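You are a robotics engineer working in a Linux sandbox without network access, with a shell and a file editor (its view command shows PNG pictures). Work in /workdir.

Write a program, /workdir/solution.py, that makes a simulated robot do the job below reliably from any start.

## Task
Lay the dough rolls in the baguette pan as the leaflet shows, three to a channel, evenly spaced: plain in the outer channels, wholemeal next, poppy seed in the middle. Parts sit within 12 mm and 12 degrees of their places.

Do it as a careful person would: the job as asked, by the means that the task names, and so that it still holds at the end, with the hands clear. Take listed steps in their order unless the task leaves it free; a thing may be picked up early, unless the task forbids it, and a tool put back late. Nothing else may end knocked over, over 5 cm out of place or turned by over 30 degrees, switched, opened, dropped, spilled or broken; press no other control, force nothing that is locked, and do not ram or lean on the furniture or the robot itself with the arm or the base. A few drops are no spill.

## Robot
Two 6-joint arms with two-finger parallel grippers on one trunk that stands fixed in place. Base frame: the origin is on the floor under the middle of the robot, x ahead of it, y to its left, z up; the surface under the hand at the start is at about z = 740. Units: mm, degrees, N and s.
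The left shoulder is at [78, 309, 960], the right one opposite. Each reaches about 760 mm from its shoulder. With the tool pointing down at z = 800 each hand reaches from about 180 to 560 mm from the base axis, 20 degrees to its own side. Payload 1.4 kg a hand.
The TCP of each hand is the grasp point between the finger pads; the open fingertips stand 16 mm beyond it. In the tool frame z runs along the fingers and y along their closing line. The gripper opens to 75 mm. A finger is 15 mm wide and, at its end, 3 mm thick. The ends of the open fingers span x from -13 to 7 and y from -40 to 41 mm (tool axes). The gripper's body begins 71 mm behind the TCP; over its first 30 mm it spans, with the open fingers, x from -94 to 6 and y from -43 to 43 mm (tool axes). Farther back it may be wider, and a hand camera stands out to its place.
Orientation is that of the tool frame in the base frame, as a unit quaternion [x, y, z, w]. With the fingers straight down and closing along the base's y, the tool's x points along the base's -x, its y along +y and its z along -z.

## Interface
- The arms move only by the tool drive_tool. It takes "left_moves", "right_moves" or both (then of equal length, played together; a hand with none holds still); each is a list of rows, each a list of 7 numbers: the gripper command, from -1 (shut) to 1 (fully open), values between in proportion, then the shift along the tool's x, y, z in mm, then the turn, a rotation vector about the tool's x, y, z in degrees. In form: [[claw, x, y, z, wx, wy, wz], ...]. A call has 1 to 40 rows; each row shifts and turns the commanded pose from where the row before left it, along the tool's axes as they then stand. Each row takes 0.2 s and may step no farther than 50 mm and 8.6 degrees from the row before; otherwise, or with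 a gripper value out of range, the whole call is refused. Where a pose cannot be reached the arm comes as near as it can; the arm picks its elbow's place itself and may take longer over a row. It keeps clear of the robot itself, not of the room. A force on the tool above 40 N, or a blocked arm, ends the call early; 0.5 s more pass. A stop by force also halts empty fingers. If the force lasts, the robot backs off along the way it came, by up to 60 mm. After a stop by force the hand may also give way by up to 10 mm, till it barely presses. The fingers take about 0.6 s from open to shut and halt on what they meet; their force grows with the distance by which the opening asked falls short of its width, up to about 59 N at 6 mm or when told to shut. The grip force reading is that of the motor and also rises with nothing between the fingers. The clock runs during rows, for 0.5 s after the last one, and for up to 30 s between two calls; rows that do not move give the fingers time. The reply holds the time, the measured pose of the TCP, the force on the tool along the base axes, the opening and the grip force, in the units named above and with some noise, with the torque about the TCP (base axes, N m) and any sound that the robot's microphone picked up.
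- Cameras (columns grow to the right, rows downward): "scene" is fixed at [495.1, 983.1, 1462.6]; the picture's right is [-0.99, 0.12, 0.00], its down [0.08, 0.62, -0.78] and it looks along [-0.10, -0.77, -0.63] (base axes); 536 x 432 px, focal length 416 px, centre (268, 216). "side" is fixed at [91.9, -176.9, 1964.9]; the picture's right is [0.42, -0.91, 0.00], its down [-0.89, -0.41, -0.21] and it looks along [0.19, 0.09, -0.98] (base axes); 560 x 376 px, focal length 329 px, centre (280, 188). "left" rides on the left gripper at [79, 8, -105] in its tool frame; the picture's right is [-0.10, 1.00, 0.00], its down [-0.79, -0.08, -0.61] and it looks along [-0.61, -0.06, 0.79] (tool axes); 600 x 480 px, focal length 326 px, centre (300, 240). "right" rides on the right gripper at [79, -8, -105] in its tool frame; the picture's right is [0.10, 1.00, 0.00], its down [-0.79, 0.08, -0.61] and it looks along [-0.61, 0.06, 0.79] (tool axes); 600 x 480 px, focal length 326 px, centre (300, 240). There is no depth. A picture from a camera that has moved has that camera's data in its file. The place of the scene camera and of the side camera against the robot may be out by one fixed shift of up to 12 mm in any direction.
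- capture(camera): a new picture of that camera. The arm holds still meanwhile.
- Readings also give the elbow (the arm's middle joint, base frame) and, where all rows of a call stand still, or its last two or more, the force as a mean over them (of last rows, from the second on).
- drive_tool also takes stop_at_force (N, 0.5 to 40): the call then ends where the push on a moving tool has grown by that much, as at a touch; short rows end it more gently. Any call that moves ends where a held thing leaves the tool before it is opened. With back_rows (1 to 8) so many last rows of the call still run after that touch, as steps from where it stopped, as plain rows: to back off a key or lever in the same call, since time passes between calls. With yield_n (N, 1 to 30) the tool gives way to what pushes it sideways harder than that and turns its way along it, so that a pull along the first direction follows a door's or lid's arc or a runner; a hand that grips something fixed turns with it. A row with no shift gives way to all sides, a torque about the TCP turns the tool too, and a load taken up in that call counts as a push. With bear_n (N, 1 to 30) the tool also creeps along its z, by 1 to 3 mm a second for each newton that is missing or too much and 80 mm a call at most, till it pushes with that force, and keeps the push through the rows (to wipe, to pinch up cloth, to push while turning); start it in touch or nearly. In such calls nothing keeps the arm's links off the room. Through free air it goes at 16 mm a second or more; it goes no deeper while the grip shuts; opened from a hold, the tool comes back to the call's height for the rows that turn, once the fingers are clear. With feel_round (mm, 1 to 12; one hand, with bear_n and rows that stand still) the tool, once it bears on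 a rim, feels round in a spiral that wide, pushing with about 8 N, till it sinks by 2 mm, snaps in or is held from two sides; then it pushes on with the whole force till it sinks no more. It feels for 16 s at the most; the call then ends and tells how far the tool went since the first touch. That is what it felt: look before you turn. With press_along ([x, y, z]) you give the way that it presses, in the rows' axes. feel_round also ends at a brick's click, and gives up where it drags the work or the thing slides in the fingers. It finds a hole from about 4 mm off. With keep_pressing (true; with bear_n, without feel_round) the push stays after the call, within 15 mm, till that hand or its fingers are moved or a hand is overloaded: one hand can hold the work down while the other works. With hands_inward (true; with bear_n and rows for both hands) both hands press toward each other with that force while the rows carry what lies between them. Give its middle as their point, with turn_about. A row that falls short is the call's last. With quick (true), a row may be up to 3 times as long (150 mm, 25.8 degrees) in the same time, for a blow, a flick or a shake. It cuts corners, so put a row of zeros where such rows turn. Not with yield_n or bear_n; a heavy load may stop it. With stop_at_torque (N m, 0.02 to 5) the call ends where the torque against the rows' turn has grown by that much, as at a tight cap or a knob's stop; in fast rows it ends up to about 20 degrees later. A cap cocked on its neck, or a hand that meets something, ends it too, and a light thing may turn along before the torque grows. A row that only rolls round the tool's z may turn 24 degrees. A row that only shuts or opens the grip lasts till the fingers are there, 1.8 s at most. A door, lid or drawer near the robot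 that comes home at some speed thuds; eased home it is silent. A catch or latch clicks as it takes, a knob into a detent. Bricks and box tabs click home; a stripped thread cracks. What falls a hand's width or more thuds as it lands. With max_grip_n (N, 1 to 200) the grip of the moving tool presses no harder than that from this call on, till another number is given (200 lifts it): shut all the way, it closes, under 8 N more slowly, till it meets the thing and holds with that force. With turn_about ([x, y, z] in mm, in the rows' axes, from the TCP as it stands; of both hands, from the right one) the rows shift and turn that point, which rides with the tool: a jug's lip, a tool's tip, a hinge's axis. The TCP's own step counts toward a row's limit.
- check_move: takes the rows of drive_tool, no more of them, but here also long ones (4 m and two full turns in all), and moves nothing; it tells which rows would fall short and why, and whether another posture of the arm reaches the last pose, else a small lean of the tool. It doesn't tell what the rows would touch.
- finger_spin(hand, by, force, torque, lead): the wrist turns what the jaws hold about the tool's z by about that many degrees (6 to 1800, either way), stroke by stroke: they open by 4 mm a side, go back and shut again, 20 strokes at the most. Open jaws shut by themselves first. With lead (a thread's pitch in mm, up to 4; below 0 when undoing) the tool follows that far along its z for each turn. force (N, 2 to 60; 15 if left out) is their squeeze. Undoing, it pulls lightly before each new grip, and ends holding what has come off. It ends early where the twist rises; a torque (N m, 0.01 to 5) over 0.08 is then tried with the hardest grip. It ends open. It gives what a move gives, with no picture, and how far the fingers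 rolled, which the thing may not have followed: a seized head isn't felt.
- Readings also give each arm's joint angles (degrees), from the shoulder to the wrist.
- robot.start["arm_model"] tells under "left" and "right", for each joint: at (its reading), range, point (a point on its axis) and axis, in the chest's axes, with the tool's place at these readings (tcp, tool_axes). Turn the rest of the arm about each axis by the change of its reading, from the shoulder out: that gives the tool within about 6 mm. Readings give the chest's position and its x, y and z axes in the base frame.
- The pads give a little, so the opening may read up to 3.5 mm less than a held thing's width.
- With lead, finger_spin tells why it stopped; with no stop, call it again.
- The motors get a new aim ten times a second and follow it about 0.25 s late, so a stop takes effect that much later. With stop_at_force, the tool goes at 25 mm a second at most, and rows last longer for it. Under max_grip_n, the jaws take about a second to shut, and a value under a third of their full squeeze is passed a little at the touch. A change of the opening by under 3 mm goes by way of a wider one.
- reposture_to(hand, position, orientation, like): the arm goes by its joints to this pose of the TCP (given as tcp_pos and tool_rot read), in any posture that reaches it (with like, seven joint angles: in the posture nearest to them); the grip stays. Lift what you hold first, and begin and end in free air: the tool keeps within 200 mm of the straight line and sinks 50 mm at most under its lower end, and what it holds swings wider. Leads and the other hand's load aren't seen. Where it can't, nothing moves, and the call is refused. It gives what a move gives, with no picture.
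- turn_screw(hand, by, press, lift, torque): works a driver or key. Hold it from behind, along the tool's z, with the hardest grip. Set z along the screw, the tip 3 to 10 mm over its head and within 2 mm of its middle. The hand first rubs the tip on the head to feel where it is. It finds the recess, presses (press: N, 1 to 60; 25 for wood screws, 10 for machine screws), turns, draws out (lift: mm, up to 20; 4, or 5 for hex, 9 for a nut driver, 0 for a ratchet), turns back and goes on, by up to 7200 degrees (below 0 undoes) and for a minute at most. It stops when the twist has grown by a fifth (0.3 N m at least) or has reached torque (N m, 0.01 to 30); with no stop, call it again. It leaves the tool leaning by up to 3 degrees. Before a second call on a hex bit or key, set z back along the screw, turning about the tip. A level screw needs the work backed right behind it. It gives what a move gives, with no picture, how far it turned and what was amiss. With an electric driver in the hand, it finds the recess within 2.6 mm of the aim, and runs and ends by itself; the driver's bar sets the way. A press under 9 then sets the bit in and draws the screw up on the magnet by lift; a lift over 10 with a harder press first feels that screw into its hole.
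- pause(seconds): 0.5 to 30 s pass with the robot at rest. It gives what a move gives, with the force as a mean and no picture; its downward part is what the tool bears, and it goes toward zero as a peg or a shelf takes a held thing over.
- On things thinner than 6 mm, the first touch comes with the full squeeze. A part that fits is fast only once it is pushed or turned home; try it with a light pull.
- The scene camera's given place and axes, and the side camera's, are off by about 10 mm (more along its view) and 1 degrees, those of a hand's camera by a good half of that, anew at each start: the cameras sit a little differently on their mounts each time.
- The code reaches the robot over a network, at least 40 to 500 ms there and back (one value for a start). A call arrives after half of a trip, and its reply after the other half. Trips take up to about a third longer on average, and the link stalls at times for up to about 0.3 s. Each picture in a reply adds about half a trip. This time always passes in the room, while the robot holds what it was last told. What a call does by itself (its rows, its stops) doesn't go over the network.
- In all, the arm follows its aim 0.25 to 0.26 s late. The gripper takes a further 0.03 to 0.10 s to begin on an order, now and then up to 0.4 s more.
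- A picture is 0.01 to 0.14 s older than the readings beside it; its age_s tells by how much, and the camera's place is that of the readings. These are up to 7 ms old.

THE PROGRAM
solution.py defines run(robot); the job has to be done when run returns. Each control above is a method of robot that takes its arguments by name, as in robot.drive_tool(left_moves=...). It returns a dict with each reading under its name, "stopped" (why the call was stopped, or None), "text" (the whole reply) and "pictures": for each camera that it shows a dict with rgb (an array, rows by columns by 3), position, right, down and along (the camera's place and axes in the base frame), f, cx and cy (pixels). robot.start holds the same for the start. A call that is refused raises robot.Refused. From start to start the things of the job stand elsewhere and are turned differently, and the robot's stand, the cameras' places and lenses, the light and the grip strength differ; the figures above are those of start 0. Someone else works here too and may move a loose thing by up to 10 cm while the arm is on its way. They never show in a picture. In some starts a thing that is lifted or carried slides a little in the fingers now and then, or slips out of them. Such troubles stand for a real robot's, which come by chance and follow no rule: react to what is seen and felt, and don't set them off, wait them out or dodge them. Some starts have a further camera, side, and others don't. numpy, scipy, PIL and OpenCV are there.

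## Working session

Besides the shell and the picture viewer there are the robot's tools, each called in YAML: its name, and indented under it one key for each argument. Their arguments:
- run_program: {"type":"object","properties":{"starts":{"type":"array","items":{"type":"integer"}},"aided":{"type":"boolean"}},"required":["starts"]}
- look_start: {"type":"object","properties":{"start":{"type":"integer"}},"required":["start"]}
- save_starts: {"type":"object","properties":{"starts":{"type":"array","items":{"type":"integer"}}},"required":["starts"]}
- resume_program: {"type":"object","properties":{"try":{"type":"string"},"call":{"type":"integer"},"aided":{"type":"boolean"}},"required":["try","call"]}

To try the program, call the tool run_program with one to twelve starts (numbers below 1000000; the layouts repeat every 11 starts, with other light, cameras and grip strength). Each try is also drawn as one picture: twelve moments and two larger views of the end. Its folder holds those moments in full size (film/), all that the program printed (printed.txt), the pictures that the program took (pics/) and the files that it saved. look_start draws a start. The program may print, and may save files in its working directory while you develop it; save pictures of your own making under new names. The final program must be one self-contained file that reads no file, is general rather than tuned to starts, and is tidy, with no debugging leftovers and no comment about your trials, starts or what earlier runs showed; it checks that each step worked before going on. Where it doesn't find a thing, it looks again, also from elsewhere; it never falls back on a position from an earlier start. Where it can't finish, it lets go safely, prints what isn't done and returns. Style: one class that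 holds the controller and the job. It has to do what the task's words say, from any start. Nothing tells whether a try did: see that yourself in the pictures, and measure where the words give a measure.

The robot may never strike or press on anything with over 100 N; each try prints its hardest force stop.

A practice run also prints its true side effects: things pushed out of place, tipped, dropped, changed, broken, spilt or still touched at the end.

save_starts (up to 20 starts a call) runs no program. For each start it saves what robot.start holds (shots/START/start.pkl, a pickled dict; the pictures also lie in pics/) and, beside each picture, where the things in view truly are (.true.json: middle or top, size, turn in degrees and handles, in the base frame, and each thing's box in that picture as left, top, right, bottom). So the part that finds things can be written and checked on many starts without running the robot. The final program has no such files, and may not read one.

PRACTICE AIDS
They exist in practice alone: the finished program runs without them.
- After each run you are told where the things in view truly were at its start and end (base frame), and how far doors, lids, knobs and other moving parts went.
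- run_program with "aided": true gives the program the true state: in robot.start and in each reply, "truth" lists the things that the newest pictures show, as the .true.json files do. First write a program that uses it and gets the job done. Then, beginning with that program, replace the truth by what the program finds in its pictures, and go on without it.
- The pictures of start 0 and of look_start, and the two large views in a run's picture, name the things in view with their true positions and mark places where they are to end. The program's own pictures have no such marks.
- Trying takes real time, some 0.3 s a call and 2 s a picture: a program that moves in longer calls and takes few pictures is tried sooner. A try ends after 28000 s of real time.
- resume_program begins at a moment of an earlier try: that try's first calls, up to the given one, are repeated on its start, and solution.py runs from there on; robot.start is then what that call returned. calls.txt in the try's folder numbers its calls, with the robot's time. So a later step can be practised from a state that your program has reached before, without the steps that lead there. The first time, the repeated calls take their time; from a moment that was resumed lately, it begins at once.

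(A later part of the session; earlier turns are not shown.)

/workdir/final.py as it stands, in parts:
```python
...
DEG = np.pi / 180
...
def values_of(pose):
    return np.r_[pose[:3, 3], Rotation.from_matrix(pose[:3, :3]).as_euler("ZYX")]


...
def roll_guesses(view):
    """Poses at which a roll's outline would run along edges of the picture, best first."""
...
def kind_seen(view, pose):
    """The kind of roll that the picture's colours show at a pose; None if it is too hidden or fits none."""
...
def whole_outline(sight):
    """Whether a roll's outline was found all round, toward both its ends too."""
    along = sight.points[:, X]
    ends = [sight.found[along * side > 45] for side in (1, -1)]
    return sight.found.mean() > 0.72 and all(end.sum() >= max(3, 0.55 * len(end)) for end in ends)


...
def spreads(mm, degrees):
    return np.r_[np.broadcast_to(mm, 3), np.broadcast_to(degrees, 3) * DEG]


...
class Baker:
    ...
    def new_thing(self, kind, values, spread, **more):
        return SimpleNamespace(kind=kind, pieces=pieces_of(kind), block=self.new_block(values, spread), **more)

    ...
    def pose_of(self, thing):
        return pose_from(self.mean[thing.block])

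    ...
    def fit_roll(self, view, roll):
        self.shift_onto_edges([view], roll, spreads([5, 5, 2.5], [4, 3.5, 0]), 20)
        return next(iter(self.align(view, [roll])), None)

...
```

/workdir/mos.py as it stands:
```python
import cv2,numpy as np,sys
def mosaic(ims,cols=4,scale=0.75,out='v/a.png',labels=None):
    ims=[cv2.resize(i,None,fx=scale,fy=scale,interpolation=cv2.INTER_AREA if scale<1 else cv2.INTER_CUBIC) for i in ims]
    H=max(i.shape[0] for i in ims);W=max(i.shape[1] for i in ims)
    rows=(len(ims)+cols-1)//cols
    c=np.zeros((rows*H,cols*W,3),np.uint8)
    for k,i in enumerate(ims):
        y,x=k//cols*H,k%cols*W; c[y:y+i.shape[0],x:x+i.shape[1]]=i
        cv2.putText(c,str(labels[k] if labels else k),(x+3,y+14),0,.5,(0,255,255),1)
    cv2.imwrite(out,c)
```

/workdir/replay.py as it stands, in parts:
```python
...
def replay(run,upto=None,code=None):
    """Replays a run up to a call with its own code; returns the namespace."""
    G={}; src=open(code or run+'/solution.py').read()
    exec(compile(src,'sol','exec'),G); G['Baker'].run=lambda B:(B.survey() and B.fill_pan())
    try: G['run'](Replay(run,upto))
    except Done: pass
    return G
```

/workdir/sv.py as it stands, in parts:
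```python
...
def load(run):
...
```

```bash
cd /workdir && cat src/c4.py src/c5.py
```

```text
    # ---- Looking.

    def snap(self, hand):
        return self.view_from(hand, self.robot.capture(camera=hand)["pictures"][hand])

    def survey(self):
        """Looks over the table with both hands and maps it; once more, from farther round, if that fails."""
        for turn in (0, -18, 18):
            views = []
            for hand in SIDES:
                for swing, *rest, gap in STATIONS:
                    self.arms[hand].gap = gap
                    self.travel(hand, inverse(hand, station(hand, swing + turn, *rest)))
                    views.append(self.snap(hand))
            if self.map_table(views):
                self.unseen = np.where(np.abs(SPOTS[:, Y]) > PAN_HALF[Y] - 40, 1.0, 0.2)
                for view in views:
                    self.tick_off(view)
                return True
        return False

    def look(self, hand, search=False):
        """Takes a picture and brings everything in line with it; rolls that have moved are looked for anew."""
        view, known = self.snap(hand), len(self.rolls)
        self.drift(hand, view.joints)
        view.sights = self.measure(view)
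        if search or len(self.rolls) < known:
            self.discover(view)
            self.tick_off(view)
        self.judge_tilts(view)
        return view

    def spots(self):
        return carry(self.pose_of(self.pan), SPOTS)

    def tick_off(self, view):
        self.unseen *= 1 - 0.85 * sight_quality(view, view.eye, self.spots(), 70)

    def look_from_best(self, merit_of, hands=SIDES, search=False):
        """Looks from the posture whose camera pose has the highest merit; False if none has any."""
        heights, options = cv2.dilate(self.heights(self.lying()), np.ones((15, 15))), []
        for hand in hands:
            arm, now = self.arms[hand], read_joints(hand, self.reply)
            joints = postures(self.rng)
            merits = merit_of(arm.open_view, self.tool(hand, joints) @ arm.mount)
            merits = merits / (1 + 0.1 * np.abs(joints - now).max(1))
            order = np.argsort(-merits)[:300]
            order = order[self.room(hand, joints[order], gripper_points(75), heights) > 22]
            options += [(merits[i], hand, joints[i]) for i in order[:1] if merits[i] > 0]
        if options:
            _, hand, joints = max(options, key=lambda option: option[0])
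            self.arms[hand].gap = 75.0
            self.travel(hand, joints)
            self.look(hand, search)
        return bool(options)

    def all_known(self):
        return all(sum(roll.kind == kind for roll in self.rolls) >= len(PLACES_ALONG) * RECIPE.count(kind)
                   for kind in KINDS)

    def seek_rolls(self):
        """Looks where a roll is likeliest to have been overlooked."""
        likely = np.argsort(-self.unseen * self.rng.uniform(0.5, 1, len(SPOTS)))[:200]
        points, weights = self.spots()[likely], self.unseen[likely]
        self.look_from_best(lambda view, eyes: sight_quality(view, eyes, points, 70) @ weights, search=True)

    def study(self, roll):
        """Looks closely at a roll: from above if it is in doubt, else from where its likely tilts differ most."""
        pose, telling = self.level_pose(roll), telling_sides(roll.belief)
        spine = carry(pose, grid(span(72, 5), [0], [0]))

        def merit_of(view, eyes):
            x, y, z = carry(np.linalg.inv(pose), eyes[:, :3, 3]).T
            nearness = 1 / np.maximum(x ** 2 + y ** 2 + z ** 2, 170 ** 2)
            if roll.doubted:
                return sight_quality(view, eyes, spine, 22).min(-1) * z * nearness
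            seen = sight_quality(view, eyes, spine, 22, steep=(0.25, 0.3)).min(-1) > 0.5
            return seen * np.interp(np.arctan2(-y, z), TILTS, telling) * np.hypot(y, z) * nearness

        roll.looks += 1
        self.look_from_best(merit_of, [self.nearer_hand(pose)])

    def nearer_hand(self, pose):
        return "left" if pose[Y, 3] > 0 else "right"

    # ---- Planning.

    def places(self):
        """The places in the pan, in the leaflet's order: channel by channel, from the far side."""
        pan = self.pose_of(self.pan)
        return [SimpleNamespace(number=number, channel=channel, along=along, kind=RECIPE[channel],
                                pose=pan @ shift((2 - channel) * CHANNEL, along, PAN_FLOOR + ROLL_FLAT) @ spin(Z, np.pi / 2))
                for number, (channel, along) in enumerate(product(range(len(RECIPE)), PLACES_ALONG))]

    def sits_in(self, roll, place):
        along, across, up, yaw, pitch, _ = values_of(np.linalg.inv(place.pose) @ self.level_pose(roll))
        slack = 1.0 if roll.tries < 3 else 1.35
        return (roll.kind == place.kind and np.linalg.norm([along, across, up]) < 8 * slack
                and np.hypot(wrapped(yaw, np.pi), pitch) < 8 * slack * DEG
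                and chance_near(roll.belief, 0, 12.5 * DEG) > 0.5)

    def still_to_do(self):
        """The rolls that are not in a place, and the places without their roll."""
        rolls, places = self.lying(), []
        for place in self.places():
            there = [roll for roll in rolls if self.sits_in(roll, place)][:1]
            rolls = without(rolls, there)
            places += [] if there else [place]
        return rolls, places

    def grips_on(self, hand, roll, heights):
        """The ways to take hold of a roll that the arm can reach: tool poses in the roll's level frame, with costs."""
        along, pitch, lean, flip = grid([0, -12, 12, -24, 24, -36, 36, -46, 46, -56, 56], span(48, 13) * DEG,
                                        span(56, 29) * DEG, [0, np.pi]).T
        level, gaps = self.level_pose(roll), 2 * ROLL_WIDE * girth(along)
        poses = shift(along) @ spin(X, lean) @ pointing_down(flip, 0, pitch) @ shift(z=DEPTH - FINGERTIP)
        tips = carry(level @ poses, fingertips(gaps))
        lack = np.maximum(height_at(heights, tips) + 0.5 - tips[..., Z], 0).max(1)
        shallower = lack / np.maximum(-(level @ poses)[:, Z, Z], 0.1)
        poses = poses @ shift(z=-shallower)
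        joints = self.joints_for(hand, level @ poses)
        costs = (slant_cost(level @ poses) + strain_cost(joints) + (along / 24) ** 2 + (shallower / 2.5) ** 2
                 + self.rng.uniform(0, 1.5 * roll.tries + 0.01, len(along)))
        keep = np.isfinite(costs) & (shallower < DEPTH + 1)
        return SimpleNamespace(poses=poses[keep], costs=costs[keep], gaps=gaps[keep], depths=DEPTH - shallower[keep])

    def way_in(self, hand, poses, gap, heights):
        """The cost of coming down along the fingers to each pose; infinite where there is no room."""
        joints, points = self.joints_for(hand, poses[:, None] @ shift(z=[0, -12, -30, -HOVER])), gripper_points(gap)
        reachable, joints = joint_margin(joints).min(1) > DEG, np.nan_to_num(joints)
        clear = reachable & (self.room(hand, joints, points, heights).min(1) > -0.5)
        return np.where(clear, 8 * ramp(guard_room(hand, joints, points).min(1), 10, 0) ** 2, np.inf)

    def best_release(self, hand, holds, gap, targets, costs, heights):
        """The cheapest way to let go of a roll, held in one of these ways, at one of these targets."""
        hold, target = np.nonzero(np.isfinite(costs))
        poses = targets[target] @ holds[hold]
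        costs = costs[hold, target] + slant_cost(poses)
        order = np.argsort(costs)[:6000]
        costs[order] += strain_cost(self.joints_for(hand, poses[order]))
        order = order[np.argsort(costs[order])]
        best, tips = None, gripper_points(gap + OPENING)[:TIP_POINTS]
        for chunk in np.array_split(order, np.arange(50, 900, 50))[:-1]:
            chunk = chunk[costs[chunk] < (best.cost if best else np.inf)]
            if not len(chunk):
                break
            drops = np.maximum(1.5 - room_above(heights, poses[chunk], tips), 2.5)
            ways = self.way_in(hand, shift(z=drops) @ poses[chunk], gap + OPENING, heights)
            totals = np.where(drops < 14, costs[chunk] + ways + (drops / 5) ** 2, np.inf)
            i = totals.argmin()
            if totals[i] < (best.cost if best else np.inf):
                best = SimpleNamespace(cost=totals[i], hold=hold[chunk[i]], target=target[chunk[i]],
                                       pose=shift(z=drops[i]) @ poses[chunk[i]])
        return best

    def targets_for(self, hand, roll, place, holds):
        """Poses for a roll in a place, or on this hand's board if there is none, and their costs for each hold."""
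        if place:
            flip, tilt = grid([0, np.pi], np.array([0, 3, -3, 6, -6]) * DEG).T
            targets = place.pose @ spin(Z, flip) @ spin(X, tilt)
            facing = -(targets @ holds[:, None])[..., Y, X] * (np.sign(place.along) or SIDES[hand])
            return targets, (tilt / DEG / 2) ** 2 + 2 * (facing < 0)
        board = self.pose_of(self.boards[list(SIDES).index(hand)])
        x, yaw = grid(span(BOARD_HALF[X] - 45, 27), np.arange(12) * np.pi / 6).T
        spots = board @ shift(x, 0, BOARD_TOP + ROLL_HIGH - 1.5) @ spin(Z, yaw)
        free = np.min([roll_gap(spots, self.pose_of(other)) for other in self.lying(but=roll)] + [x * 0 + 70], axis=0)
        fits = (free > 16) & (np.abs(x) + ROLL_HALF * np.abs(np.cos(yaw)) < BOARD_HALF[X] - 30)
        costs = np.where(fits, ((70 - free) / 20) ** 2 + ((spots[:, X, 3] - 400) / 70) ** 2 + np.sin(yaw) ** 2, np.inf)
        best, tilts = np.argsort(costs)[:14], TILTS[::2]
        targets = (spots[best, None] @ spin(X, tilts)).reshape(-1, 4, 4)
        costs = costs[best, None] + righting_cost(roll.belief, tilts - TILTS[roll.belief.argmax()])
        return targets, np.tile(costs.ravel(), (len(holds), 1))

    def plan(self, hand, roll, place):
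        """The cheapest way for a hand to take a roll to a place, or to the board if there is none."""
        heights, level, tilt = self.obstacles(but=roll), self.level_pose(roll), self.mean[roll.block, 5]
        grips = self.grips_on(hand, roll, heights)
        holds = spin(X, -tilt) @ grips.poses
        if place:
            firm = (grips.depths > 3) & (np.abs(grips.poses[:, X, 3]) < 45)
            outlook = np.where(firm & (np.abs(holds[:, Z, Y]) < 0.62), slant_cost(holds), np.inf)
        else:
            turns = span(96, 25) * DEG
            outlook = (slant_cost(spin(X, turns)[:, None] @ grips.poses) + righting_cost(roll.belief, turns)[:, None]).min(0)
        order, best = np.argsort(grips.costs + outlook)[:1500], None
        for chunk in np.array_split(order, np.arange(40, len(order), 40)):
            chunk = chunk[grips.costs[chunk] + outlook[chunk] < (best.cost - 1 if best else np.inf)]
            if not len(chunk):
                break
            for spare, extra in ((19, 0), (11, 2)):
                gap, poses = np.median(grips.gaps[chunk]) + spare, grips.poses[chunk]
                # A leaning hand comes with its lower finger close to the roll, so that it stays off the ground.
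                lean = (level @ poses)[:, Z, Y]
                offsets = np.sign(lean) * ramp(np.abs(lean), 0.25, 0.5) * ((gap - grips.gaps[chunk]) / 2 - 3)
                ways = self.way_in(hand, level @ poses @ shift(y=offsets, z=-4 * np.abs(lean)), gap, heights)
                clear = np.isfinite(ways)
                if not clear.any():
                    continue
                targets, costs = self.targets_for(hand, roll, place, holds[chunk[clear]])
                costs = costs + (grips.costs[chunk] + ways + extra)[clear, None]
                release = self.best_release(hand, holds[chunk[clear]], 34, targets, costs, heights)
                if release and (not best or release.cost < best.cost):
                    best = SimpleNamespace(hand=hand, roll=roll, place=place, cost=release.cost, gap=gap,
                                           grip=poses[clear][release.hold], offset=offsets[clear][release.hold],
                                           depth=grips.depths[chunk[clear]][release.hold])
                if clear.all():
                    break
        return best

    def tilt_known(self, roll):
        """Whether a roll's tilt is sure enough; less will do for one that has been handled often."""
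        sure = np.interp(roll.tries, [3, MOST_TRIES - 2], [0.92, 0.4])
        return chance_near(roll.belief, TILTS[roll.belief.argmax()], 9 * DEG) > sure

    def ready(self, roll):
        """Whether a roll is known to lie near enough to upright to go straight into the pan."""
        return self.tilt_known(roll) and abs(self.mean[roll.block, 5]) < 20 * DEG

    def pairings(self, rolls, places):
        """Which roll goes to which place: each hand on its own side, awkward rolls last, far ones first."""
        costs = np.full((len(rolls), len(places)), 1e6)
        for i, roll in enumerate(rolls):
            start = self.pose_of(roll)
            shoulder = SHOULDER * [1, SIDES[self.nearer_hand(start)], 1]
            haste = start[X, 3] / 500 - 3 * (not self.ready(roll) or start[X, 3] > 690) - roll.tries / 2
            for j, place in enumerate(places):
                stretch = max(np.linalg.norm((place.pose[:3, 3] - shoulder)[:2]) - 500, 0)
                if roll.kind == place.kind:
                    costs[i, j] = (((place.pose - start)[Y, 3] / 100) ** 2 + (stretch / 60) ** 2
                                   + (haste + 40) * place.channel - 50 * (roll_gap(start, place.pose) < -10))
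        pairs = [(rolls[i], places[j]) for i, j in zip(*linear_sum_assignment(costs)) if costs[i, j] < 1e6]
        return sorted(pairs, key=lambda pair: pair[1].number)

    def step_for(self, roll, place):
        """The next step in getting a roll to a place: a plan, a roll to study, or None."""
        hand = self.nearer_hand(self.pose_of(roll))
        for other in self.lying(but=roll):
            if roll_gap(place.pose, self.pose_of(other)) < 0:
                return self.plan(self.nearer_hand(self.pose_of(other)), other, None) if other.tries < MOST_TRIES else None
        handy = not self.in_pan(roll) and self.mean[roll.block, X] < HANDY_REACH and self.rest_of(roll)[2]
        if not self.tilt_known(roll) and roll.looks < (MOST_LOOKS if handy else 1):
            return SimpleNamespace(roll=roll, hand=None)
        plans = [self.plan(hand, roll, place)] if self.ready(roll) else [None]
        if not plans[0] or plans[0].cost > 22:
            plans.append(self.plan(hand, roll, None))
            if plans[1] and self.ready(roll) and roll.tries:
                plans[1].cost += 25
        return min(filter(None, plans), key=lambda plan: plan.cost, default=None)

    def next_step(self):
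        """The next thing to do for the rolls that are known, or None."""
        for roll in self.rolls:
            if roll.doubted and roll.looks < MOST_LOOKS:
                return SimpleNamespace(roll=roll, hand=None)
        rolls, places = self.still_to_do()
        pairs = self.pairings([roll for roll in rolls if roll.tries < MOST_TRIES], places)
        return next(filter(None, (self.step_for(*pair) for pair in pairs)), None)
```

```bash
cd /workdir && cat src/c6.py src/dev.py
```

```text
    # ---- Handling rolls.

    def holds(self, hand):
        return 16 < self.reply[hand + "_finger_gap"] < 42

    def pick(self, plan):
        """Takes hold of a roll and lifts it; False, with the hand open and clear, if that did not work."""
        hand, roll, arm = plan.hand, plan.roll, self.arms[plan.hand]
        arm.gap = plan.gap

        def beside(back):
            return self.level_pose(roll) @ plan.grip @ shift(y=plan.offset, z=-back)

        if not self.travel(hand, self.joints_for(hand, beside(HOVER))):
            return self.withdraw(hand)
        self.look(hand)
        if without([roll], self.rolls):
            return False
        arrived = self.line(hand, beside(32))
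        self.look(hand)
        if without([roll], self.rolls) or not arrived or not self.ease_to(hand, beside(0)):
            return self.withdraw(hand)
        arm.gap = 0.0
        if abs(plan.offset) > 1:
            self.line(hand, shift(z=-1.5) @ self.level_pose(roll) @ plan.grip, 3)
        self.set_gap(hand, 0.0)
        if not self.holds(hand):
            self.set_gap(hand, plan.gap)
            return self.withdraw(hand, roll)
        x, _, z, yaw, pitch, tilt = values_of(np.linalg.inv(self.tool(hand)) @ self.pose_of(roll))
        self.set_block(roll.block, [x, 0, z, np.round(yaw / np.pi) * np.pi, pitch, tilt],
                       spreads([2, 0.5, 2], [2, 4, 0.01]))
        arm.held, arm.first_gap = roll, self.reply[hand + "_finger_gap"]
        self.back_off(hand)
        return self.check_hold(hand)

    def withdraw(self, hand, touched=None):
        self.back_off(hand)
        if touched:
            self.loosen(touched, spreads([3, 3, 1], [3, 1, 0]))
        self.look(hand)
        return False

    def loosen(self, thing, spread):
        index = np.arange(6) + 6 * thing.block
        self.cov[index, index] += spread ** 2

    def check_hold(self, hand):
        """Measures how the roll lies in the fingers; False if it has slipped out."""
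        arm = self.arms[hand]
        roll = arm.held
        if self.holds(hand):
            self.loosen(roll, spreads([5, 0.2, 2], [0.5, 6, 0]))
            self.look(hand)
            self.feel_tilt(hand)
            return True
        arm.held = None
        roll.looks = 0
        self.lose(roll, self.tool(hand)[:3, 3], False)
        self.set_gap(hand, 75.0)
        self.look(hand, search=True)
        return False

    def feel_tilt(self, hand):
        """Doubts the held roll's tilt if the fingers have closed farther than they should on it."""
        arm, gap = self.arms[hand], self.reply[hand + "_finger_gap"]
        roll, hold = arm.held, np.linalg.inv(self.pose_of(arm.held))
        square = abs(hold[X, 3]) < 16 and abs(hold[Z, Y]) < 0.13
        if square and arm.first_gap < UPRIGHT_GAP and self.tilt_known(roll):
            roll.belief = roll.belief - 12 * (np.abs(wrapped(TILTS - TILTS[roll.belief.argmax()], np.pi)) < 9 * DEG)
            roll.belief = np.maximum(roll.belief, roll.belief.max() - 3)
        elif gap < max(arm.first_gap - 1.2, UPRIGHT_GAP * square) and self.tilt_known(roll):
            roll.belief = tilt_prior(TILTS[roll.belief.argmax()], 9 * DEG, 0.02)

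    def release_plan(self, hand, place):
        roll = self.arms[hand].held
        holds = np.linalg.inv(self.pose_of(roll))[None]
        for goal in (place, None) if place and self.tilt_known(roll) else (None,):
            targets, costs = self.targets_for(hand, roll, goal and self.places()[goal.number], holds)
            release = self.best_release(hand, holds, self.reply[hand + "_finger_gap"], targets, costs, self.obstacles())
            if release:
                release.place = goal
                return release
        return None

    def put(self, hand, place):
        """Lays the held roll in its place, or on the board if there is none or it is out of reach."""
        arm = self.arms[hand]
        roll, release = arm.held, self.release_plan(hand, place)
        for _ in range(5):
            if release is None:
                break
            if self.miss(hand, release.pose @ shift(z=-40)) > 45:
                self.travel(hand, self.joints_for(hand, release.pose @ shift(z=-HOVER)))
            arrived = self.holds(hand) and self.line(hand, release.pose @ shift(z=-40))
            if not self.check_hold(hand):
                return
            last, release = release, self.release_plan(hand, release.place)
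            if arrived and release and np.abs(step_between(last.pose, release.pose)).max() < 12:
                if self.ease_to(hand, release.pose) or not self.holds(hand):
                    break
                release = self.release_plan(hand, None)
            self.back_off(hand)
        if not self.holds(hand):
            self.back_off(hand)
            self.check_hold(hand)
            return
        values = values_of(self.tool(hand) @ self.pose_of(roll))
        self.set_gap(hand, self.reply[hand + "_finger_gap"] + OPENING)
        arm.held, roll.looks = None, 0
        roll.belief = settled(roll.belief, values[5] - TILTS[roll.belief.argmax()])
        self.mean[roll.block] = values
        z, pitch, _ = self.rest_of(roll)
        self.set_block(roll.block, [*values[:2], z, values[3], pitch, TILTS[roll.belief.argmax()]],
                       spreads([3, 3, 1], [3, 1.5, 0.01]))
        self.back_off(hand)
        self.look(hand)

    # ---- The job.

    def make_room(self):
        """Slides the pan outward a little if its near channel lies too close under the robot for a hand."""
        first = self.mean[self.pan.block, X]
        for hand in ("left", "right", "left"):
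            lack = NEAREST_CHANNEL - self.places()[-1].pose[X, 3]
            way = min(lack + 6, MOST_SLIDE - (self.mean[self.pan.block, X] - first))
            if lack <= 0 or way < 6:
                return
            self.slide_pan(hand, way)

    def slide_pan(self, hand, way):
        """Sets the shut fingers into a channel, draws the pan along by its flank and measures where it has got to."""
        def fingers_at(across):
            return self.pose_of(self.pan) @ shift(CHANNEL + across, 0, 20 + FINGERTIP) @ pointing_down(SIDES[hand] * np.pi / 2)

        self.arms[hand].gap = 0.0
        self.travel(hand, self.joints_for(hand, fingers_at(8) @ shift(z=-HOVER)))
        self.look(hand)
        start, flank = fingers_at(8), fingers_at(29)
        if self.ease_to(hand, start):
            self.line(hand, fingers_at(33 + way), 4)
            moved = max((self.tool(hand) - flank)[X, 3], 0)
            self.line(hand, shift(moved) @ start, 8)
            self.mean[self.pan.block, X] += moved
            self.loosen(self.pan, spreads([7, 3, 0], [1, 0, 0]))
        self.back_off(hand)
        for name, (*posture, gap) in product(SIDES, STATIONS[1:3]):
            self.arms[name].gap = gap
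            self.travel(name, inverse(name, station(name, *posture)))
            self.look(name)

    def inspect(self):
        """Looks at every place in the pan once more."""
        points = np.array([place.pose[:3, 3] for place in self.places()])
        left = np.ones(len(points))
        for _ in range(7):
            if left.max() < 0.5:
                break
            self.look_from_best(lambda view, eyes: sight_quality(view, eyes, points, 65) @ left)
            left *= 1 - sight_quality(self.last_view, self.last_view.eye, points, 55)

    def fill_pan(self):
        inspected, searches, patience = False, 0, 8
        for _ in range(MOST_STEPS):
            missing = not self.all_known() and searches < MOST_SEARCHES
            step = None if missing and patience else self.next_step()
            if step and step.hand:
                known, inspected = len(self.rolls), False
                step.roll.tries += 1
                if self.pick(step):
                    self.put(step.hand, step.place)
                patience = 5 * (len(self.rolls) < known)
            elif step:
                self.study(step.roll)
            elif missing:
                searches, patience = searches + 1, max(patience - 1, 0)
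                self.seek_rolls()
            elif not inspected:
                self.inspect()
                inspected = True
            else:
                break

    def run(self):
        try:
            if self.survey():
                self.make_room()
                self.fill_pan()
        finally:
            for hand in SIDES:
                self.park(hand)
        places = self.still_to_do()[1] if self.pan else None
        if places is None:
            print("Not done: the pan was not found.")
        elif places:
            print("Not done: no roll lies right in", ", ".join(
                f"channel {place.channel + 1} at {place.along:.0f} mm" for place in places))
        else:
            print("All rolls lie in their places.")


def run(robot):
    Baker(robot).run()


# ======== development harness
import pickle as _pickle, time as _time, traceback as _tb
np.set_printoptions(precision=1, suppress=True, linewidth=200)
TRACE = []; LIMIT = [240]
class Enough(BaseException): pass
class Logged:
    def __init__(self, robot):
        self._r = robot; self.Refused = robot.Refused; self.start = robot.start; self.log = [('start', {}, robot.start)]
        self.truth = robot.start.get('truth', []); self.pics = 0
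    def __getattr__(self, name):
        def call(**kw):
            try: r = getattr(self._r, name)(**kw)
            except self.Refused as e:
                self.log.append((name, kw, {'refused': str(e)})); TRACE.append(f'   REFUSED {name} {e}'); raise
            self.log.append((name, kw, {**r, 'pictures': {c: {**p, 'rgb': None} for c, p in r.get('pictures', {}).items()}}))
            if self.pics > LIMIT[0]: raise Enough()
            if name == 'capture': self.truth = r.get('truth', []); self.pics += 1
            if r.get('stopped') or 'out of reach' in r['text']:
                TRACE.append(f"   STOP call {len(self.log)-1} {r['stopped']} " + ' '.join(l for l in r['text'].split('\n') if 'reach' in l)[:200])
            elif 'sound' in r['text'] or 'heard' in r['text']:
                TRACE.append('   SOUND ' + ' '.join(l for l in r['text'].split('\n') if 'sound' in l or 'heard' in l)[:100])
            return r
        return call
def _axis(t): return np.array(t['centre'], float) - [0, 0, 1.7 * np.cos(t['tilt'] * DEG)]
def _vs(B, roll):
    arm = [h for h, a in B.arms.items() if a.held is roll]
    pose = (B.tool(arm[0]) if arm else np.eye(4)) @ B.pose_of(roll); m = values_of(pose)
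    tilt = '' if roll.belief is None else f' t{m[5]/DEG:.0f}({chance_near(roll.belief, TILTS[roll.belief.argmax()], 9*DEG):.2f})'
    s = f'{roll.kind[:2]}{m[:3].round()} y{m[3]/DEG:.0f} p{m[4]/DEG:.0f}{tilt}'
    T = [t for t in B.robot.truth if 'roll' in t['name']]
    if T:
        t = min(T, key=lambda t: np.linalg.norm(_axis(t) - m[:3]))
        s += f" |err{m[:3]-_axis(t)} y{wrapped(m[3]-t['yaw']*DEG, np.pi)/DEG:.0f} T{t['tilt']}"
    return s
def _say(B, text): TRACE.append(f"{B.reply['time']:6.1f} c{len(B.robot.log)-1} p{B.robot.pics} {text}")
def _wrap(name, before=None, after=None):
    f = getattr(Baker, name, None)
    if f is None: return
    def g(self, *a, **k):
        if before: before(self, *a, **k)
        t0 = _time.process_time(); r = f(self, *a, **k); self.took = _time.process_time() - t0
        if after: after(self, r, *a, **k)
        return r
    setattr(Baker, name, g)
def _map(B, r, *a):
    if not r: return _say(B, 'map failed')
    p = [t for t in B.robot.start.get('truth', []) if 'pan' in t['name']]
    _say(B, f'map pan {B.mean[B.pan.block,:2]} y{B.mean[B.pan.block,3]/DEG:.1f} true {p[0]["centre"] if p else ""} rolls {len(B.rolls)}')
def _tool(B, hand):
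    t = B.tool(hand); return f'{t[:3,3]} lean{np.arcsin(t[Z,Y])/DEG:.0f} pitch{np.arcsin(t[Z,X])/DEG:.0f}'
def _step(B, s, *a):
    if not s: _say(B, f'no step ({B.took:.0f}s); rolls {len(B.rolls)} todo {[p.number for p in B.still_to_do()[1]]}')
    elif not s.hand: _say(B, f'STUDY {_vs(B, s.roll)} ({B.took:.0f}s)')
    else:
        g = B.level_pose(s.roll) @ s.grip
        _say(B, f"PLAN {s.hand} {_vs(B, s.roll)} -> {s.place.number if s.place else 'board'} try{s.roll.tries} cost{s.cost:.1f} s{s.grip[X,3]:.0f} lean{np.arcsin(g[Z,Y])/DEG:.0f} pitch{np.arcsin(g[Z,X])/DEG:.0f} depth{s.depth:.1f} gap{s.gap:.0f} ({B.took:.0f}s)")
def _look(B, view, hand, *a, **k):
    S = getattr(view, 'sights', []); near = min(B.rolls, key=lambda r: -1 if r is B.arms[hand].held else 1e9 if any(r is x.held for x in B.arms.values()) else np.linalg.norm(B.mean[r.block,:3] - B.tool(hand)[:3,3]), default=None)
    f = ' '.join(f'{s.thing.kind[:2]}{s.found.mean()*100:.0f}' + ('?' if getattr(s.thing, 'doubted', 0) else '') + ('*' if s.thing is near else '') for s in S)
    _say(B, f"  look {hand[0]} n{len(B.rolls)} [{f}] {_vs(B, near) if near else ''}")
def _forget(B, t):
    if any(t is r for r in B.rolls) and B.pan: _say(B, f'  forget {_vs(B, t)}')
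_wrap('map_table', after=_map); _wrap('next_step', after=_step); _wrap('look', after=_look); _wrap('forget', before=_forget)
_wrap('ease_to', after=lambda B, r, hand, pose, *a, **k: _say(B, f"  ease {r} miss{B.tool(hand)[:3,3]-pose[:3,3]} {_tool(B, hand)} F{np.array(B.reply[hand+'_force'])}"))
_wrap('set_gap', after=lambda B, r, hand, gap: _say(B, f"  gap {gap:.0f} -> {r}"))
_wrap('pick', after=lambda B, r, plan: _say(B, f"  pick {r} gap {B.reply[plan.hand+'_finger_gap']}"))
_wrap('seek_rolls', before=lambda B: _say(B, 'seek'))
_wrap('slide_pan', after=lambda B, r, *a: _say(B, f'slid {a} pan {B.mean[B.pan.block,:2]} y{B.mean[B.pan.block,3]/DEG:.1f} true {[(t["name"], t["centre"], t["yaw"]) for t in B.robot.truth if "roll" not in t["name"]]}'))
def _modes(b):
    c = chances(b); out = []
    for _ in range(3):
        i = np.argmax([c[np.abs(wrapped(TILTS - t)) < 13 * DEG].sum() + c[j] for j, t in enumerate(TILTS)]); m = np.abs(wrapped(TILTS - TILTS[i])) < 13 * DEG
        if c[m].sum() > 0.02: out.append(f'{TILTS[i]/DEG:.0f}:{c[m].sum():.2f}')
        c = c * ~m
    return ' '.join(out)
def _studied(B, r, roll):
    if without([roll], B.rolls): return
    e = (np.linalg.inv(B.level_pose(roll)) @ B.last_view.eye)[:3, 3]; s = [s for s in B.last_view.sights if s.thing is roll]
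    _say(B, f"  studied from {np.arctan2(-e[1], e[2])/DEG:.0f} r{np.linalg.norm(e):.0f} found {s[0].found.mean() if s else 0:.2f} share {s[0].share if s else 0:.2f} -> {_modes(roll.belief)} | {_vs(B, roll).split('|')[-1]}")
_wrap('study', after=_studied)
_wrap('inspect', before=lambda B: _say(B, 'inspect'))
def run(robot):
    L = Logged(robot); B = Baker(L); run.B = B
    try: B.run()
    except Enough: print('picture limit')
    except Exception: TRACE.append(_tb.format_exc()); print(_tb.format_exc()[-900:])
    if type(robot).__name__ != 'Replay':
        _pickle.dump(L.log, open('log.pkl', 'wb')); open('trace.txt', 'w').write('\n'.join(TRACE) + '\n')
```

```bash
cd /workdir && cat replay.py sv.py t_p.py where.py; ls runs; cat runs/019_start6/printed.txt | head -20
```

```text
import os,pickle,sys
os.environ['OMP_NUM_THREADS']=os.environ['OPENBLAS_NUM_THREADS']='1'
import cv2
def files(run):
    import glob
    L=pickle.load(open(run+'/log.pkl','rb')); F=sorted((f for f in glob.glob(run+'/pics/*.png') if '/000_' not in f),key=lambda f:int(f.split('/')[-1].split('_')[0]))
    return dict(zip([i for i,l in enumerate(L) if l[0]=='capture'],F))
class Done(BaseException): pass
class Replay:
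    replay=True
    class Refused(Exception): pass
    def __init__(s,run,upto=None):
        s.L=pickle.load(open(run+'/log.pkl','rb')); s.start=s.L[0][2]; s.i=0; s.files=files(run); s.upto=upto or len(s.L)-1
    def __getattr__(s,name):
        def call(**kw):
            if s.i>=s.upto: raise Done()
            s.i+=1; n,k,r=s.L[s.i]
            if n!=name: print('diverged at',s.i); raise Done()
            if 'refused' in r: raise s.Refused(r['refused'])
            for c,p in r.get('pictures',{}).items(): p['rgb']=cv2.imread(s.files[s.i])[...,::-1].copy()
            return r
        return call
def replay(run,upto=None,code=None):
    """Replays a run up to a call with its own code; returns the namespace."""
    G={}; src=open(code or run+'/solution.py').read()
    exec(compile(src,'sol','exec'),G); G['Baker'].run=lambda B:(B.survey() and B.fill_pan())
    try: G['run'](Replay(run,upto))
    except Done: pass
    return G
exec(open('off.py').read())
from replay import files
from multiprocessing import Pool
def load(run):
    L=pickle.load(open(run+'/log.pkl','rb')); B=Baker(SimpleNamespace(start=L[0][2])); C=[]; F=None
    for i,(n,k,r) in enumerate(L):
        if 'left_tcp_pos' in r: rep=r
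        if n=='capture' and k['camera'] in SIDES: C.append((i,k['camera'],rep,r['pictures'][k['camera']]))
    V=[]
    for h in SIDES:
        for *s,gap in STATIONS:
            q=inverse(h,station(h,*s)); i,_,rep,p=min((c for c in C[:40] if c[1]==h),key=lambda c:np.abs(read_joints(h,c[2])-q).max())
            if p['rgb'] is None: F=F or files(run); p=dict(p,rgb=cv2.imread(F[i])[...,::-1].copy())
            B.reply=rep; V.append(B.view_from(h,p))
    T={}
    for l in L[:C[min(len(C),12 if F else 30)-1][0]+1]:
        for t in l[2].get('truth',[]) or []: T[t['name'],*np.round(np.array(t['centre'])/15)]=t
    return B,V,list(T.values())
def one(run):
    B,V,T=load(run); PP=[]; c=B.constrain; B.constrain=lambda t,e,v,s,base=None:(base and PP.append(f"{(B.mean[t.block]-B.mean[base.block])[[0,1,3]]*[1,1,1/DEG]}"),c(t,e,v,s,base)); ok=B.map_table(V); R=[t for t in T if 'roll' in t['name']]; E=[]; false=[]; got=set(); col=[]
    for r in B.rolls:
        m=B.mean[r.block]; j=min(range(len(R)),key=lambda j:np.linalg.norm(axis_of(R[j])-m[:3])); e=m[:3]-axis_of(R[j])
        if np.linalg.norm(e)>30 or kind_of(R[j])!=r.kind: false.append((r.kind[:2],m[:2].round()))
        else: got.add(j); E.append((e,R[j],wrapped(m[3]-R[j]['yaw']*DEG,np.pi)/DEG,m))
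    A=np.array([[1,0,-(t['centre'][1])/1e3] if a==0 else [0,1,t['centre'][0]/1e3] for e,t,_,_ in E for a in (0,1)]); b=np.array([e[a] for e,_,_,_ in E for a in (0,1)])
    res=(b-A@np.linalg.lstsq(A,b,rcond=None)[0]).reshape(-1,2)
    fb=[];fw=[]
    for v in V:
        for s in B.sight(v,B.things()):
            m,st=nearest_edges(edge_scores(v,s.thing.kind,s.pixels,s.normals,7),1.5); f=((np.abs(m)<1.5)&(st>.45))
            if s.thing.kind=='board': fb+=list(f)
            if s.thing.kind=='wholemeal' and s.range<450: fw+=list(f)
            if s.thing.kind in KINDS and s.range<450:
                pixels, visible = in_sight(v, carry(B.pose_of(s.thing), grid(span(52, 53), span(6, 7), [0])).reshape(53, 7, 3)); rings = sample(v.rgb, pixels)[visible.all(1)]
                if len(rings)>=15: col.append((KINDS.index(s.thing.kind),*np.median(rings,axis=(0,1)),np.median(v.rgb[v.hand_mask>0]),np.median(v.rgb)))
    out=[f"{t['centre'][0]:.0f},{t['centre'][1]:.0f}:{r.round()}y{y:.0f}" for r,(e,t,y,m) in zip(res,E) if np.linalg.norm(r)>4 or abs(y)>4]
    return f"{run[5:]} n{len(B.rolls)} {PP[0]} rms{np.sqrt((res**2).mean()):.1f} board{np.mean(fb):.2f} wh{np.mean(fw):.2f} false{false} missing{[(t['name'][:2],*map(int,t['centre'][:2])) for j,t in enumerate(R) if j not in got]} off{out}",col
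if __name__=='__main__':
    runs=sorted(glob.glob('runs/014*'))+['runs/016_start4','runs/018_start0','runs/018_start5']+sys.argv[1:]; C=[]
    with Pool(2) as p:
        for t,c in p.imap(one,runs): print(t,flush=True); C+=c
    pickle.dump(C,open('col.pkl','wb'))
exec(open('off.py').read())
BO={0:((61,429.5,2.8),(48.6,-431,-3.9)),1:((52,457.5,-5),(48,-435,1.7)),10:((37,419,-.9),(51.5,-440.5,.8)),2:((73.6,461.5,-3.5),(33.4,-467,-2)),3:((34.5,465,.5),(67,-443,-4.9)),5:((45,443,3.4),(40,-429,-1.8)),6:((72,464,2),(53,-416,.7)),8:((54,436,-2.2),(48,-466,-3.5)),9:((39.5,442.6,.1),(49.6,-427.7,-1.7))}
def world(n):
    st=pickle.load(open(f'shots/{n}/start.pkl','rb')); B=Baker(SimpleNamespace(start=st))
    T=pickle.load(open(f'runs/014_start{n}/log.pkl','rb'))[0][2]['truth']; px,py=[t for t in T if 'pan' in t['name']][0]['centre'][:2]
    B.pan=B.new_thing("pan",[px+30*(px<350),py,740,0,0,0],np.ones(6)); B.leaflet=shift(px+220,py,740); B.boards=[B.new_thing('board',[px+b[0],py+b[1],740,b[2]*DEG,0,0],np.ones(6)) for b in BO[n]]
    for t in T:
        if 'roll' in t['name']:
            x,y,z=axis_of(t); z2,p,e=resting(B.heights(),x,y,t['yaw']*DEG); tilt=t['tilt']*DEG*(t['tilt']>20)
            B.rolls.append(B.new_thing(kind_of(t),[x,y,z if tilt else z2,t['yaw']*DEG,p,tilt],np.ones(6),tries=0,looks=0,was_upright=False,doubted=False,belief=tilt_prior(tilt,2*DEG,.01)))
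    return B
def told(B,p):
    T=B.level_pose(p.roll)@p.grip
    return f"{p.roll.kind[:2]}{B.mean[p.roll.block,:2].round()}>{p.place.number if p.place else 'B'} c{p.cost:.0f} s{p.grip[0,3]:.0f} l{np.arcsin(T[2,1])/DEG:.0f} p{np.arcsin(T[2,0])/DEG:.0f} d{p.depth:.0f} g{p.gap:.0f}"
if __name__=='__main__':
  for n in map(int,sys.argv[1:]):
    B=world(n); out=[]; t0=time.time(); order=[]
    for i in range(24):
        p=B.next_step()
        if not p: break
        p.roll.tries+=1
        if p.cost>9 or not p.place: out.append(told(B,p))
        if p.place: B.mean[p.roll.block]=values_of(p.place.pose); order.append(p.place.channel)
        else:
            T,C=B.targets_for(p.hand,p.roll,None,p.grip[None]); B.mean[p.roll.block]=values_of(T[C[0].argmin()])*[1,1,0,1,0,0]+[0,0,765.3,0,0,0]
        p.roll.belief=tilt_prior(0,2*DEG,.01)
    r,pl=B.still_to_do(); print(n,round(time.time()-t0),''.join(map(str,order)),'; '.join(out),'LEFT',[B.mean[x.block,:2].round() for x in r],[x.number for x in pl])
"""where.py RUN x y : captures which show a point, best first -> crops"""
from lag import *
from replay import files
import cv2
run='runs/'+sys.argv[1]; L=pickle.load(open(run+'/log.pkl','rb')); F=files(run); P=np.array([*map(float,sys.argv[2:4]),760]); O=[]
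for i,f in F.items():
    p=next(iter(L[i][2]['pictures'].values())); d=P-p['position']; c=np.array([p['right'],p['down'],p['along']])@d
    if c[2]>30:
        u=c[:2]/c[2]*p['f']+[p['cx'],p['cy']]
        if 30<u[0]<570 and 20<u[1]<300: O.append((np.linalg.norm(d),i,u,np.degrees(np.arcsin(-d[2]/np.linalg.norm(d)))))
O.sort(key=lambda o:o[0]); print([(i,int(r),int(e)) for r,i,u,e in O][:20]); ims=[]
for r,i,u,e in O[:8]:
    im=np.pad(cv2.imread(F[i]),((130,130),(130,130),(0,0))); x,y=u.astype(int); im=np.clip((im[y:y+260,x:x+260]/255)**.75*290,0,255).astype(np.uint8).copy(); cv2.putText(im,str(i),(3,14),0,.5,(0,255,255)); ims.append(im)
ims+=[ims[0]*0]*(-len(ims)%4); cv2.imwrite('v/a.png',np.vstack([np.hstack(ims[i:i+4]) for i in range(0,len(ims),4)]))
002_start0
003_start0
004_start0
005_start7
006_start7
007_start7
008_start7
009_start7
011_start7
012_start3
013_start3
014_start0
014_start1
014_start10
014_start2
014_start3
014_start5
014_start6
014_start8
014_start9
015_start4
016_start4
017_start0
018_start0
018_start5
019_start3
019_start6
Not done: no roll lies right in channel 3 at 0 mm
```

```bash
cd /workdir && cat off.py; cat > d1.py <<'EOF'
from replay import *
import numpy as np
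run='runs/019_start6'
G=replay(run,int(sys.argv[1])); globals().update({k:v for k,v in G.items() if k not in('run','__name__')}); B=G['run'].B
v=B.last_view
T=[t for t in B.robot.start['truth'] if 'poppy' in t['name'] and t['centre'][0]>700]; print(T)
g=roll_guesses(v); c=np.array(T[0]['centre'])
d=np.linalg.norm(g[:,:2,3]-c[:2],axis=1); idx=np.nonzero(d<30)[0]; print(len(g),idx[:10]); print('eye',v.eye[:3,3],np.linalg.norm(v.eye[:3,3]-c))
for i in idx[:4]:
    guess=g[i]; kind=kind_seen(v,guess); print(values_of(guess)*[1,1,1,1/DEG,1,1],kind)
    if kind:
        roll=B.new_thing(kind, values_of(guess), spreads([50, 50, 6], [20, 5, 0.01]),tries=0, looks=0, belief=None, doubted=False, was_upright=False)
        st=B.mean.copy(),B.cov.copy(); s=B.fit_roll(v,roll)
        print(B.mean[roll.block]*[1,1,1,1/DEG,1/DEG,1],s and (s.found.mean(),s.share,whole_outline(s),''.join('#' if f else '.' for f in s.found)),kind_seen(v,B.pose_of(roll)))
        B.mean,B.cov=st
im=np.clip(v.rgb,0,255).astype(np.uint8)[...,::-1].copy()
for p,f in zip(s.pixels[:,2],s.found): cv2.circle(im,tuple(np.round(p).astype(int).tolist()),1,(0,255,0) if f else (0,0,255))
x,y=s.pixels[:,2].mean(0).astype(int); cv2.imwrite('v/a.png',cv2.resize(im[max(y-100,0):y+100,max(x-130,0):x+130],None,fx=3,fy=3))
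EOF
grep -n "seek" -A1 runs/019_start6/trace.txt | grep look | head -12; python3 where.py 019_start6 756 384; python3 d1.py 41
```

```text
import pickle,sys,time,glob,os
os.environ['OMP_NUM_THREADS']=os.environ['OPENBLAS_NUM_THREADS']='1'
exec(''.join(open(f'src/{f}.py').read() for f in open('src/order').read().split()))
from mos import mosaic
np.set_printoptions(precision=1,suppress=True,linewidth=190)
def shots(run):
    L=pickle.load(open(run+'/log.pkl','rb')); B=Baker(SimpleNamespace(start=L[0][2])); out=[]; note=None
    for n,k,r in L:
        if 'left_tcp_pos' in r: B.reply=r
        if n=='note': note=k
        if n=='capture' and k['camera'] in SIDES:
            v=B.view_from(k['camera'],r['pictures'][k['camera']]); v.note=note; v.reply=B.reply; out.append(v)
    return B,out
def draw(v,sights,K=1):
    im=np.clip((v.rgb[...,::-1]/255)**.75*270,0,255).astype(np.uint8); im=cv2.resize(im,None,fx=K,fy=K).copy()
    for s in sights:
        for p,ok in zip(s.pixels[:,2],s.found): cv2.circle(im,tuple(np.round((p+.5)*K-.5).astype(int).tolist()),1,(0,255,0) if ok else (0,0,255),-1)
    return im
def kind_of(t): return [k for k in KINDS if k in t['name']][0]
def axis_of(t):
    return np.array(t['centre'],float)-[0,0,1.7*np.cos(t['tilt']*DEG)]
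def show(B,v,K=1):
    S=B.sight(v,[v.fingers,*B.things()])
    for s in S:
        m,st=nearest_edges(edge_scores(v,s.thing.kind,s.pixels,s.normals,7),1.5); s.found=(np.abs(m)<1.5)&(st>.45)
    return draw(v,S,K)
3-  61.7 c28 p13   look r n14 [fi75 pl100 pl100* po100 pl100 wh95 wh94 pa68 bo79] pl[ 354. -466.  766.] y91 p0 t0(1.00) |err[20.8  2.6  0.3] y2 T1
5-  65.1 c30 p14   look r n14 [fi78 po100* pl100 pl100 pl100 wh100 wh100 wh95 pa0 bo95] po[ 412. -467.  765.] y90 p0 t0(1.00) |err[20.4  5.6 -0. ] y1 T1
7-  76.8 c33 p15   look l n14 [fi88 wh100* wh100 pl100 wh100 pl100 pa100 bo87] wh[496. 415. 765.] y94 p-0 t-0(1.00) |err[-3.6  8.1  0.1] y2 T1
9-  86.7 c36 p16   look r n14 [fi81 pl100* wh100 po100 pl100 wh70 pa96 bo85] pl[ 530. -461.  765.] y94 p0 t0(1.00) |err[20.7  8.7  0.1] y2 T1
11-  93.7 c39 p17   look l n14 [fi86 pl100* po100 wh96 pl100 wh91 wh100 pa92 bo65] pl[262. 402. 765.] y95 p-0 t0(1.00) |err[-3.7  2.2  0. ] y1 T1
13-  99.4 c41 p18   look l n14 [fi81 pl100* wh98 wh100 pa100 bo86] pl[612. 429. 766.] y94 p-0 t0(1.00) |err[-5.1 11.9  0.6] y2 T1
15- 108.9 c44 p19   look r n14 [fi86 pl100 po100 wh100* wh93 pa100 bo100] wh[ 588. -460.  765.] y92 p0 t0(1.00) |err[19.8 11.5 -0.2] y1 T1
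17- 112.9 c46 p20   look r n14 [fi83 pl100* wh100 po100 wh73 pl100 pl100 wh75 pa100 bo98] pl[ 530. -460.  765.] y94 p0 t0(1.00) |err[20.9  9.8  0.1] y2 T1
169- 588.5 c313 p88   look r n14 [fi88 wh50 po68 wh79 pl53 pa88 bo38] wh[ 464. -455.  764.] y4 p0 t0(0.52) |err[25.4 11.7 -1.3] y2 T143
171- 591.9 c315 p89   look r n15 [fi91 pl14? wh84 wh63 po50 pl80 pa80 bo40] pl[ 281. -484.  786.] y96 p4 t-76(0.55) |err[23.  -5.8 20.9] y2 T3
173- 596.1 c317 p90   look r n15 [fi94 po71* wh91 pl33 wh77 pl0? wh77 pl47 pa100 bo34] po[ 394. -237.  759.] y89 p-1 t0(0.98) |err[14.7 10.5 -0.5] y2 T2
175- 600.1 c319 p91   look r n15 [fi97 pl0? wh100* po100 wh53 pa100 bo45] wh[ 463. -456.  766.] y4 p0 t-136(0.68) |err[23.8 11.4  0.3] y2 T143
[(51, 236, 45), (49, 261, 51), (58, 263, 50), (41, 376, 64), (466, 400, 43), (464, 430, 49), (484, 431, 50), (33, 458, 48), (13, 460, 38), (9, 550, 40), (3, 571, 39), (172, 709, 10)]
[{'name': 'poppy seed dough roll', 'centre': [756.0, 384.0, 759.0], 'size': [160.0, 34.0, 30.0], 'yaw': 144.0, 'tilt': 62, 'foot_top_z': [728.0, 789.0]}]
1439 [ 11  12  15  35  37  76  95 101 102 118]
eye [ 593.3  377.9 1092.5] 371.12762646569485
[750. 402. 761. 144.   0.   0.] poppy
[753.7 399.7 760.7 145.5   0.9   0. ] (np.float64(0.6333333333333333), np.float64(1.0), np.False_, '.###################..........') poppy
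[744. 402. 761. 144.   0.   0.] poppy
[753.6 399.7 761.3 145.5   1.2   0. ] (np.float64(0.6333333333333333), np.float64(1.0), np.False_, '.###################..........') poppy
[756. 396. 761. 144.   0.   0.] poppy
[753.7 399.7 760.4 145.5   0.4   0. ] (np.float64(0.6333333333333333), np.float64(1.0), np.False_, '.###################..........') poppy
[750. 396. 761. 144.   0.   0.] poppy
[753.6 399.7 760.8 145.6   0.4   0. ] (np.float64(0.6333333333333333), np.float64(1.0), np.False_, '.###################..........') poppy
```

View /workdir/v/a.png

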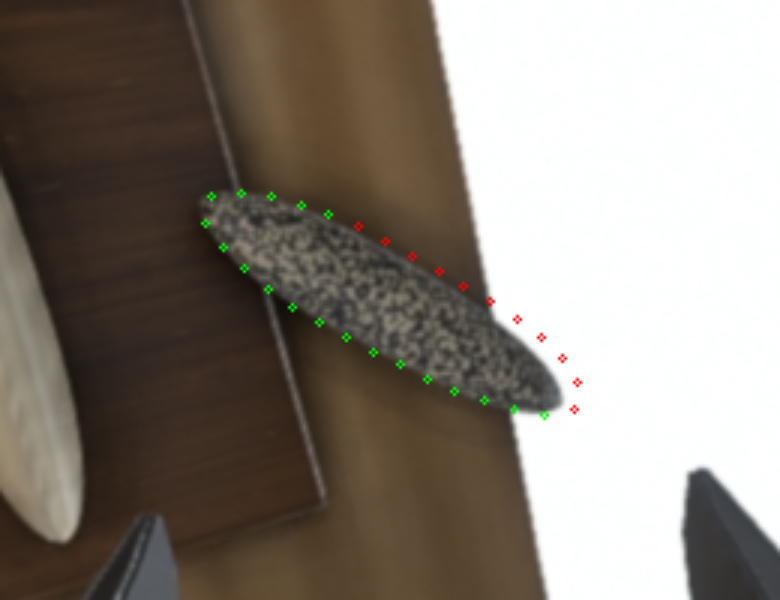

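```bash
cd /workdir && python3 - <<'EOF'
import pickle,glob
for n in range(11):
    f=glob.glob(f'runs/01[46]_start{n}/log.pkl')
    T=pickle.load(open(f[0],'rb'))[0][2].get('truth') if f else None
    if not T: print(n,'none'); continue
    print(n,[(t['name'][:6],t['centre'],t['yaw']) for t in T if 'roll' not in t['name']])
    print('   ',[(t['name'][:2],*map(int,t['centre']),int(t['yaw']),t['tilt']) for t in T if 'roll' in t['name'] and (t['centre'][0]>660 or t['tilt']>10 or t['centre'][0]<205)])
EOF
tail -60 runs/019_start3/trace.txt | cut -c1-170 | grep -v "look\|gap\|ease" | head -20
```

```text
0 [('five c', [380.0, -5.0, 757.0], -90.0)]
    [('wh', 727, 319, 756, 67, 31), ('po', 664, 514, 767, -65, 1)]
1 [('five c', [429.0, 85.0, 757.0], -90.0)]
    [('pl', 758, 391, 756, -159, 31), ('po', 753, 596, 762, 17, 12), ('wh', 726, -346, 766, 9, 13)]
2 [('five c', [380.0, 45.0, 757.0], -90.0)]
    [('pl', 665, 553, 767, -93, 1), ('po', 739, 366, 756, -150, 31)]
3 [('five c', [330.0, 45.0, 757.0], -90.0)]
    [('pl', 159, 507, 767, -88, 1), ('wh', 666, 326, 756, 14, 31), ('wh', 683, 465, 755, 98, 1), ('wh', 195, -386, 767, -94, 1), ('wh', 675, -294, 755, 127, 3)]
4 [('five c', [380.0, 45.0, 757.0], -90.0)]
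    [('pl', 201, 506, 767, -77, 1), ('po', 706, 468, 761, -156, 21), ('wh', 676, -319, 755, 89, 1)]
5 [('five c', [380.0, -5.0, 757.0], -90.0)]
    [('wh', 742, 440, 756, 97, 31), ('wh', 192, -441, 767, 107, 1)]
6 [('five c', [380.0, -55.0, 757.0], -90.0)]
    [('po', 756, 384, 759, 144, 62), ('wh', 200, -530, 767, 77, 1), ('wh', 709, -418, 752, 111, 143)]
7 none
8 [('five c', [430.0, 95.0, 757.0], -90.0)]
    [('wh', 763, 471, 756, 106, 31), ('po', 689, 525, 767, -92, 1), ('po', 702, -423, 767, -75, 1)]
9 [('five c', [380.0, -5.0, 757.0], -90.0)]
    [('pl', 692, 491, 762, -28, 16), ('po', 716, 366, 759, -21, 14), ('wh', 649, -324, 763, 76, 11)]
10 [('five c', [430.0, -55.0, 757.0], -90.0)]
    [('wh', 669, 421, 767, -96, 1), ('wh', 767, 439, 756, 100, 31), ('po', 763, 244, 759, 159, 26), ('po', 774, -457, 752, 118, 143)]
1318.9 c796 p225 no step (0s); rolls 14 todo [11, 12, 13, 14]
1318.9 c796 p225 seek
1322.8 c798 p226 STUDY wh[ 676. -283.  755.] y127 p0 t0(0.70) |err[ 1.3 10.5  2. ] y0 T3 (0s)
1328.1 c800 p227   studied from -68 r283 found 0.78 share 1.00 -> 0:0.99 | err[ 1.9 10.9  0.3] y1 T3
1355.0 c814 p231   forget po[323.  50. 760.] y-90 p-0 t0(0.98) |err[-9.4 -3.5  0.4] y1 T6
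1363.5 c819 p232 seek
1367.7 c821 p233 seek
1371.3 c823 p234 seek
1383.0 c826 p235 seek
1387.7 c828 p236 seek
1397.8 c831 p237 no step (0s); rolls 14 todo [8, 12, 13, 14]
1397.8 c831 p237 seek
1406.3 c834 p238 no step (0s); rolls 14 todo [8, 12, 13, 14]
1406.3 c834 p238 seek
1416.4 c837 p239 no step (0s); rolls 14 todo [8, 12, 13, 14]
1416.4 c837 p239 seek
1428.2 c840 p240 STUDY pl[402. 515. 765.] y2 p-0 t-0(1.00) |err[-18.7   5.8   0.2] y2 T1 (0s)
1432.2 c842 p241   forget pl[402. 515. 765.] y2 p-0 t-0(1.00) |err[-18.6   5.8   0.2] y2 T1
1432.2 c842 p241 STUDY wh[240. 239. 759.] y91 p0 t0(0.98) |err[-13.5   1.2  -0.2] y1 T15 (0s)
```

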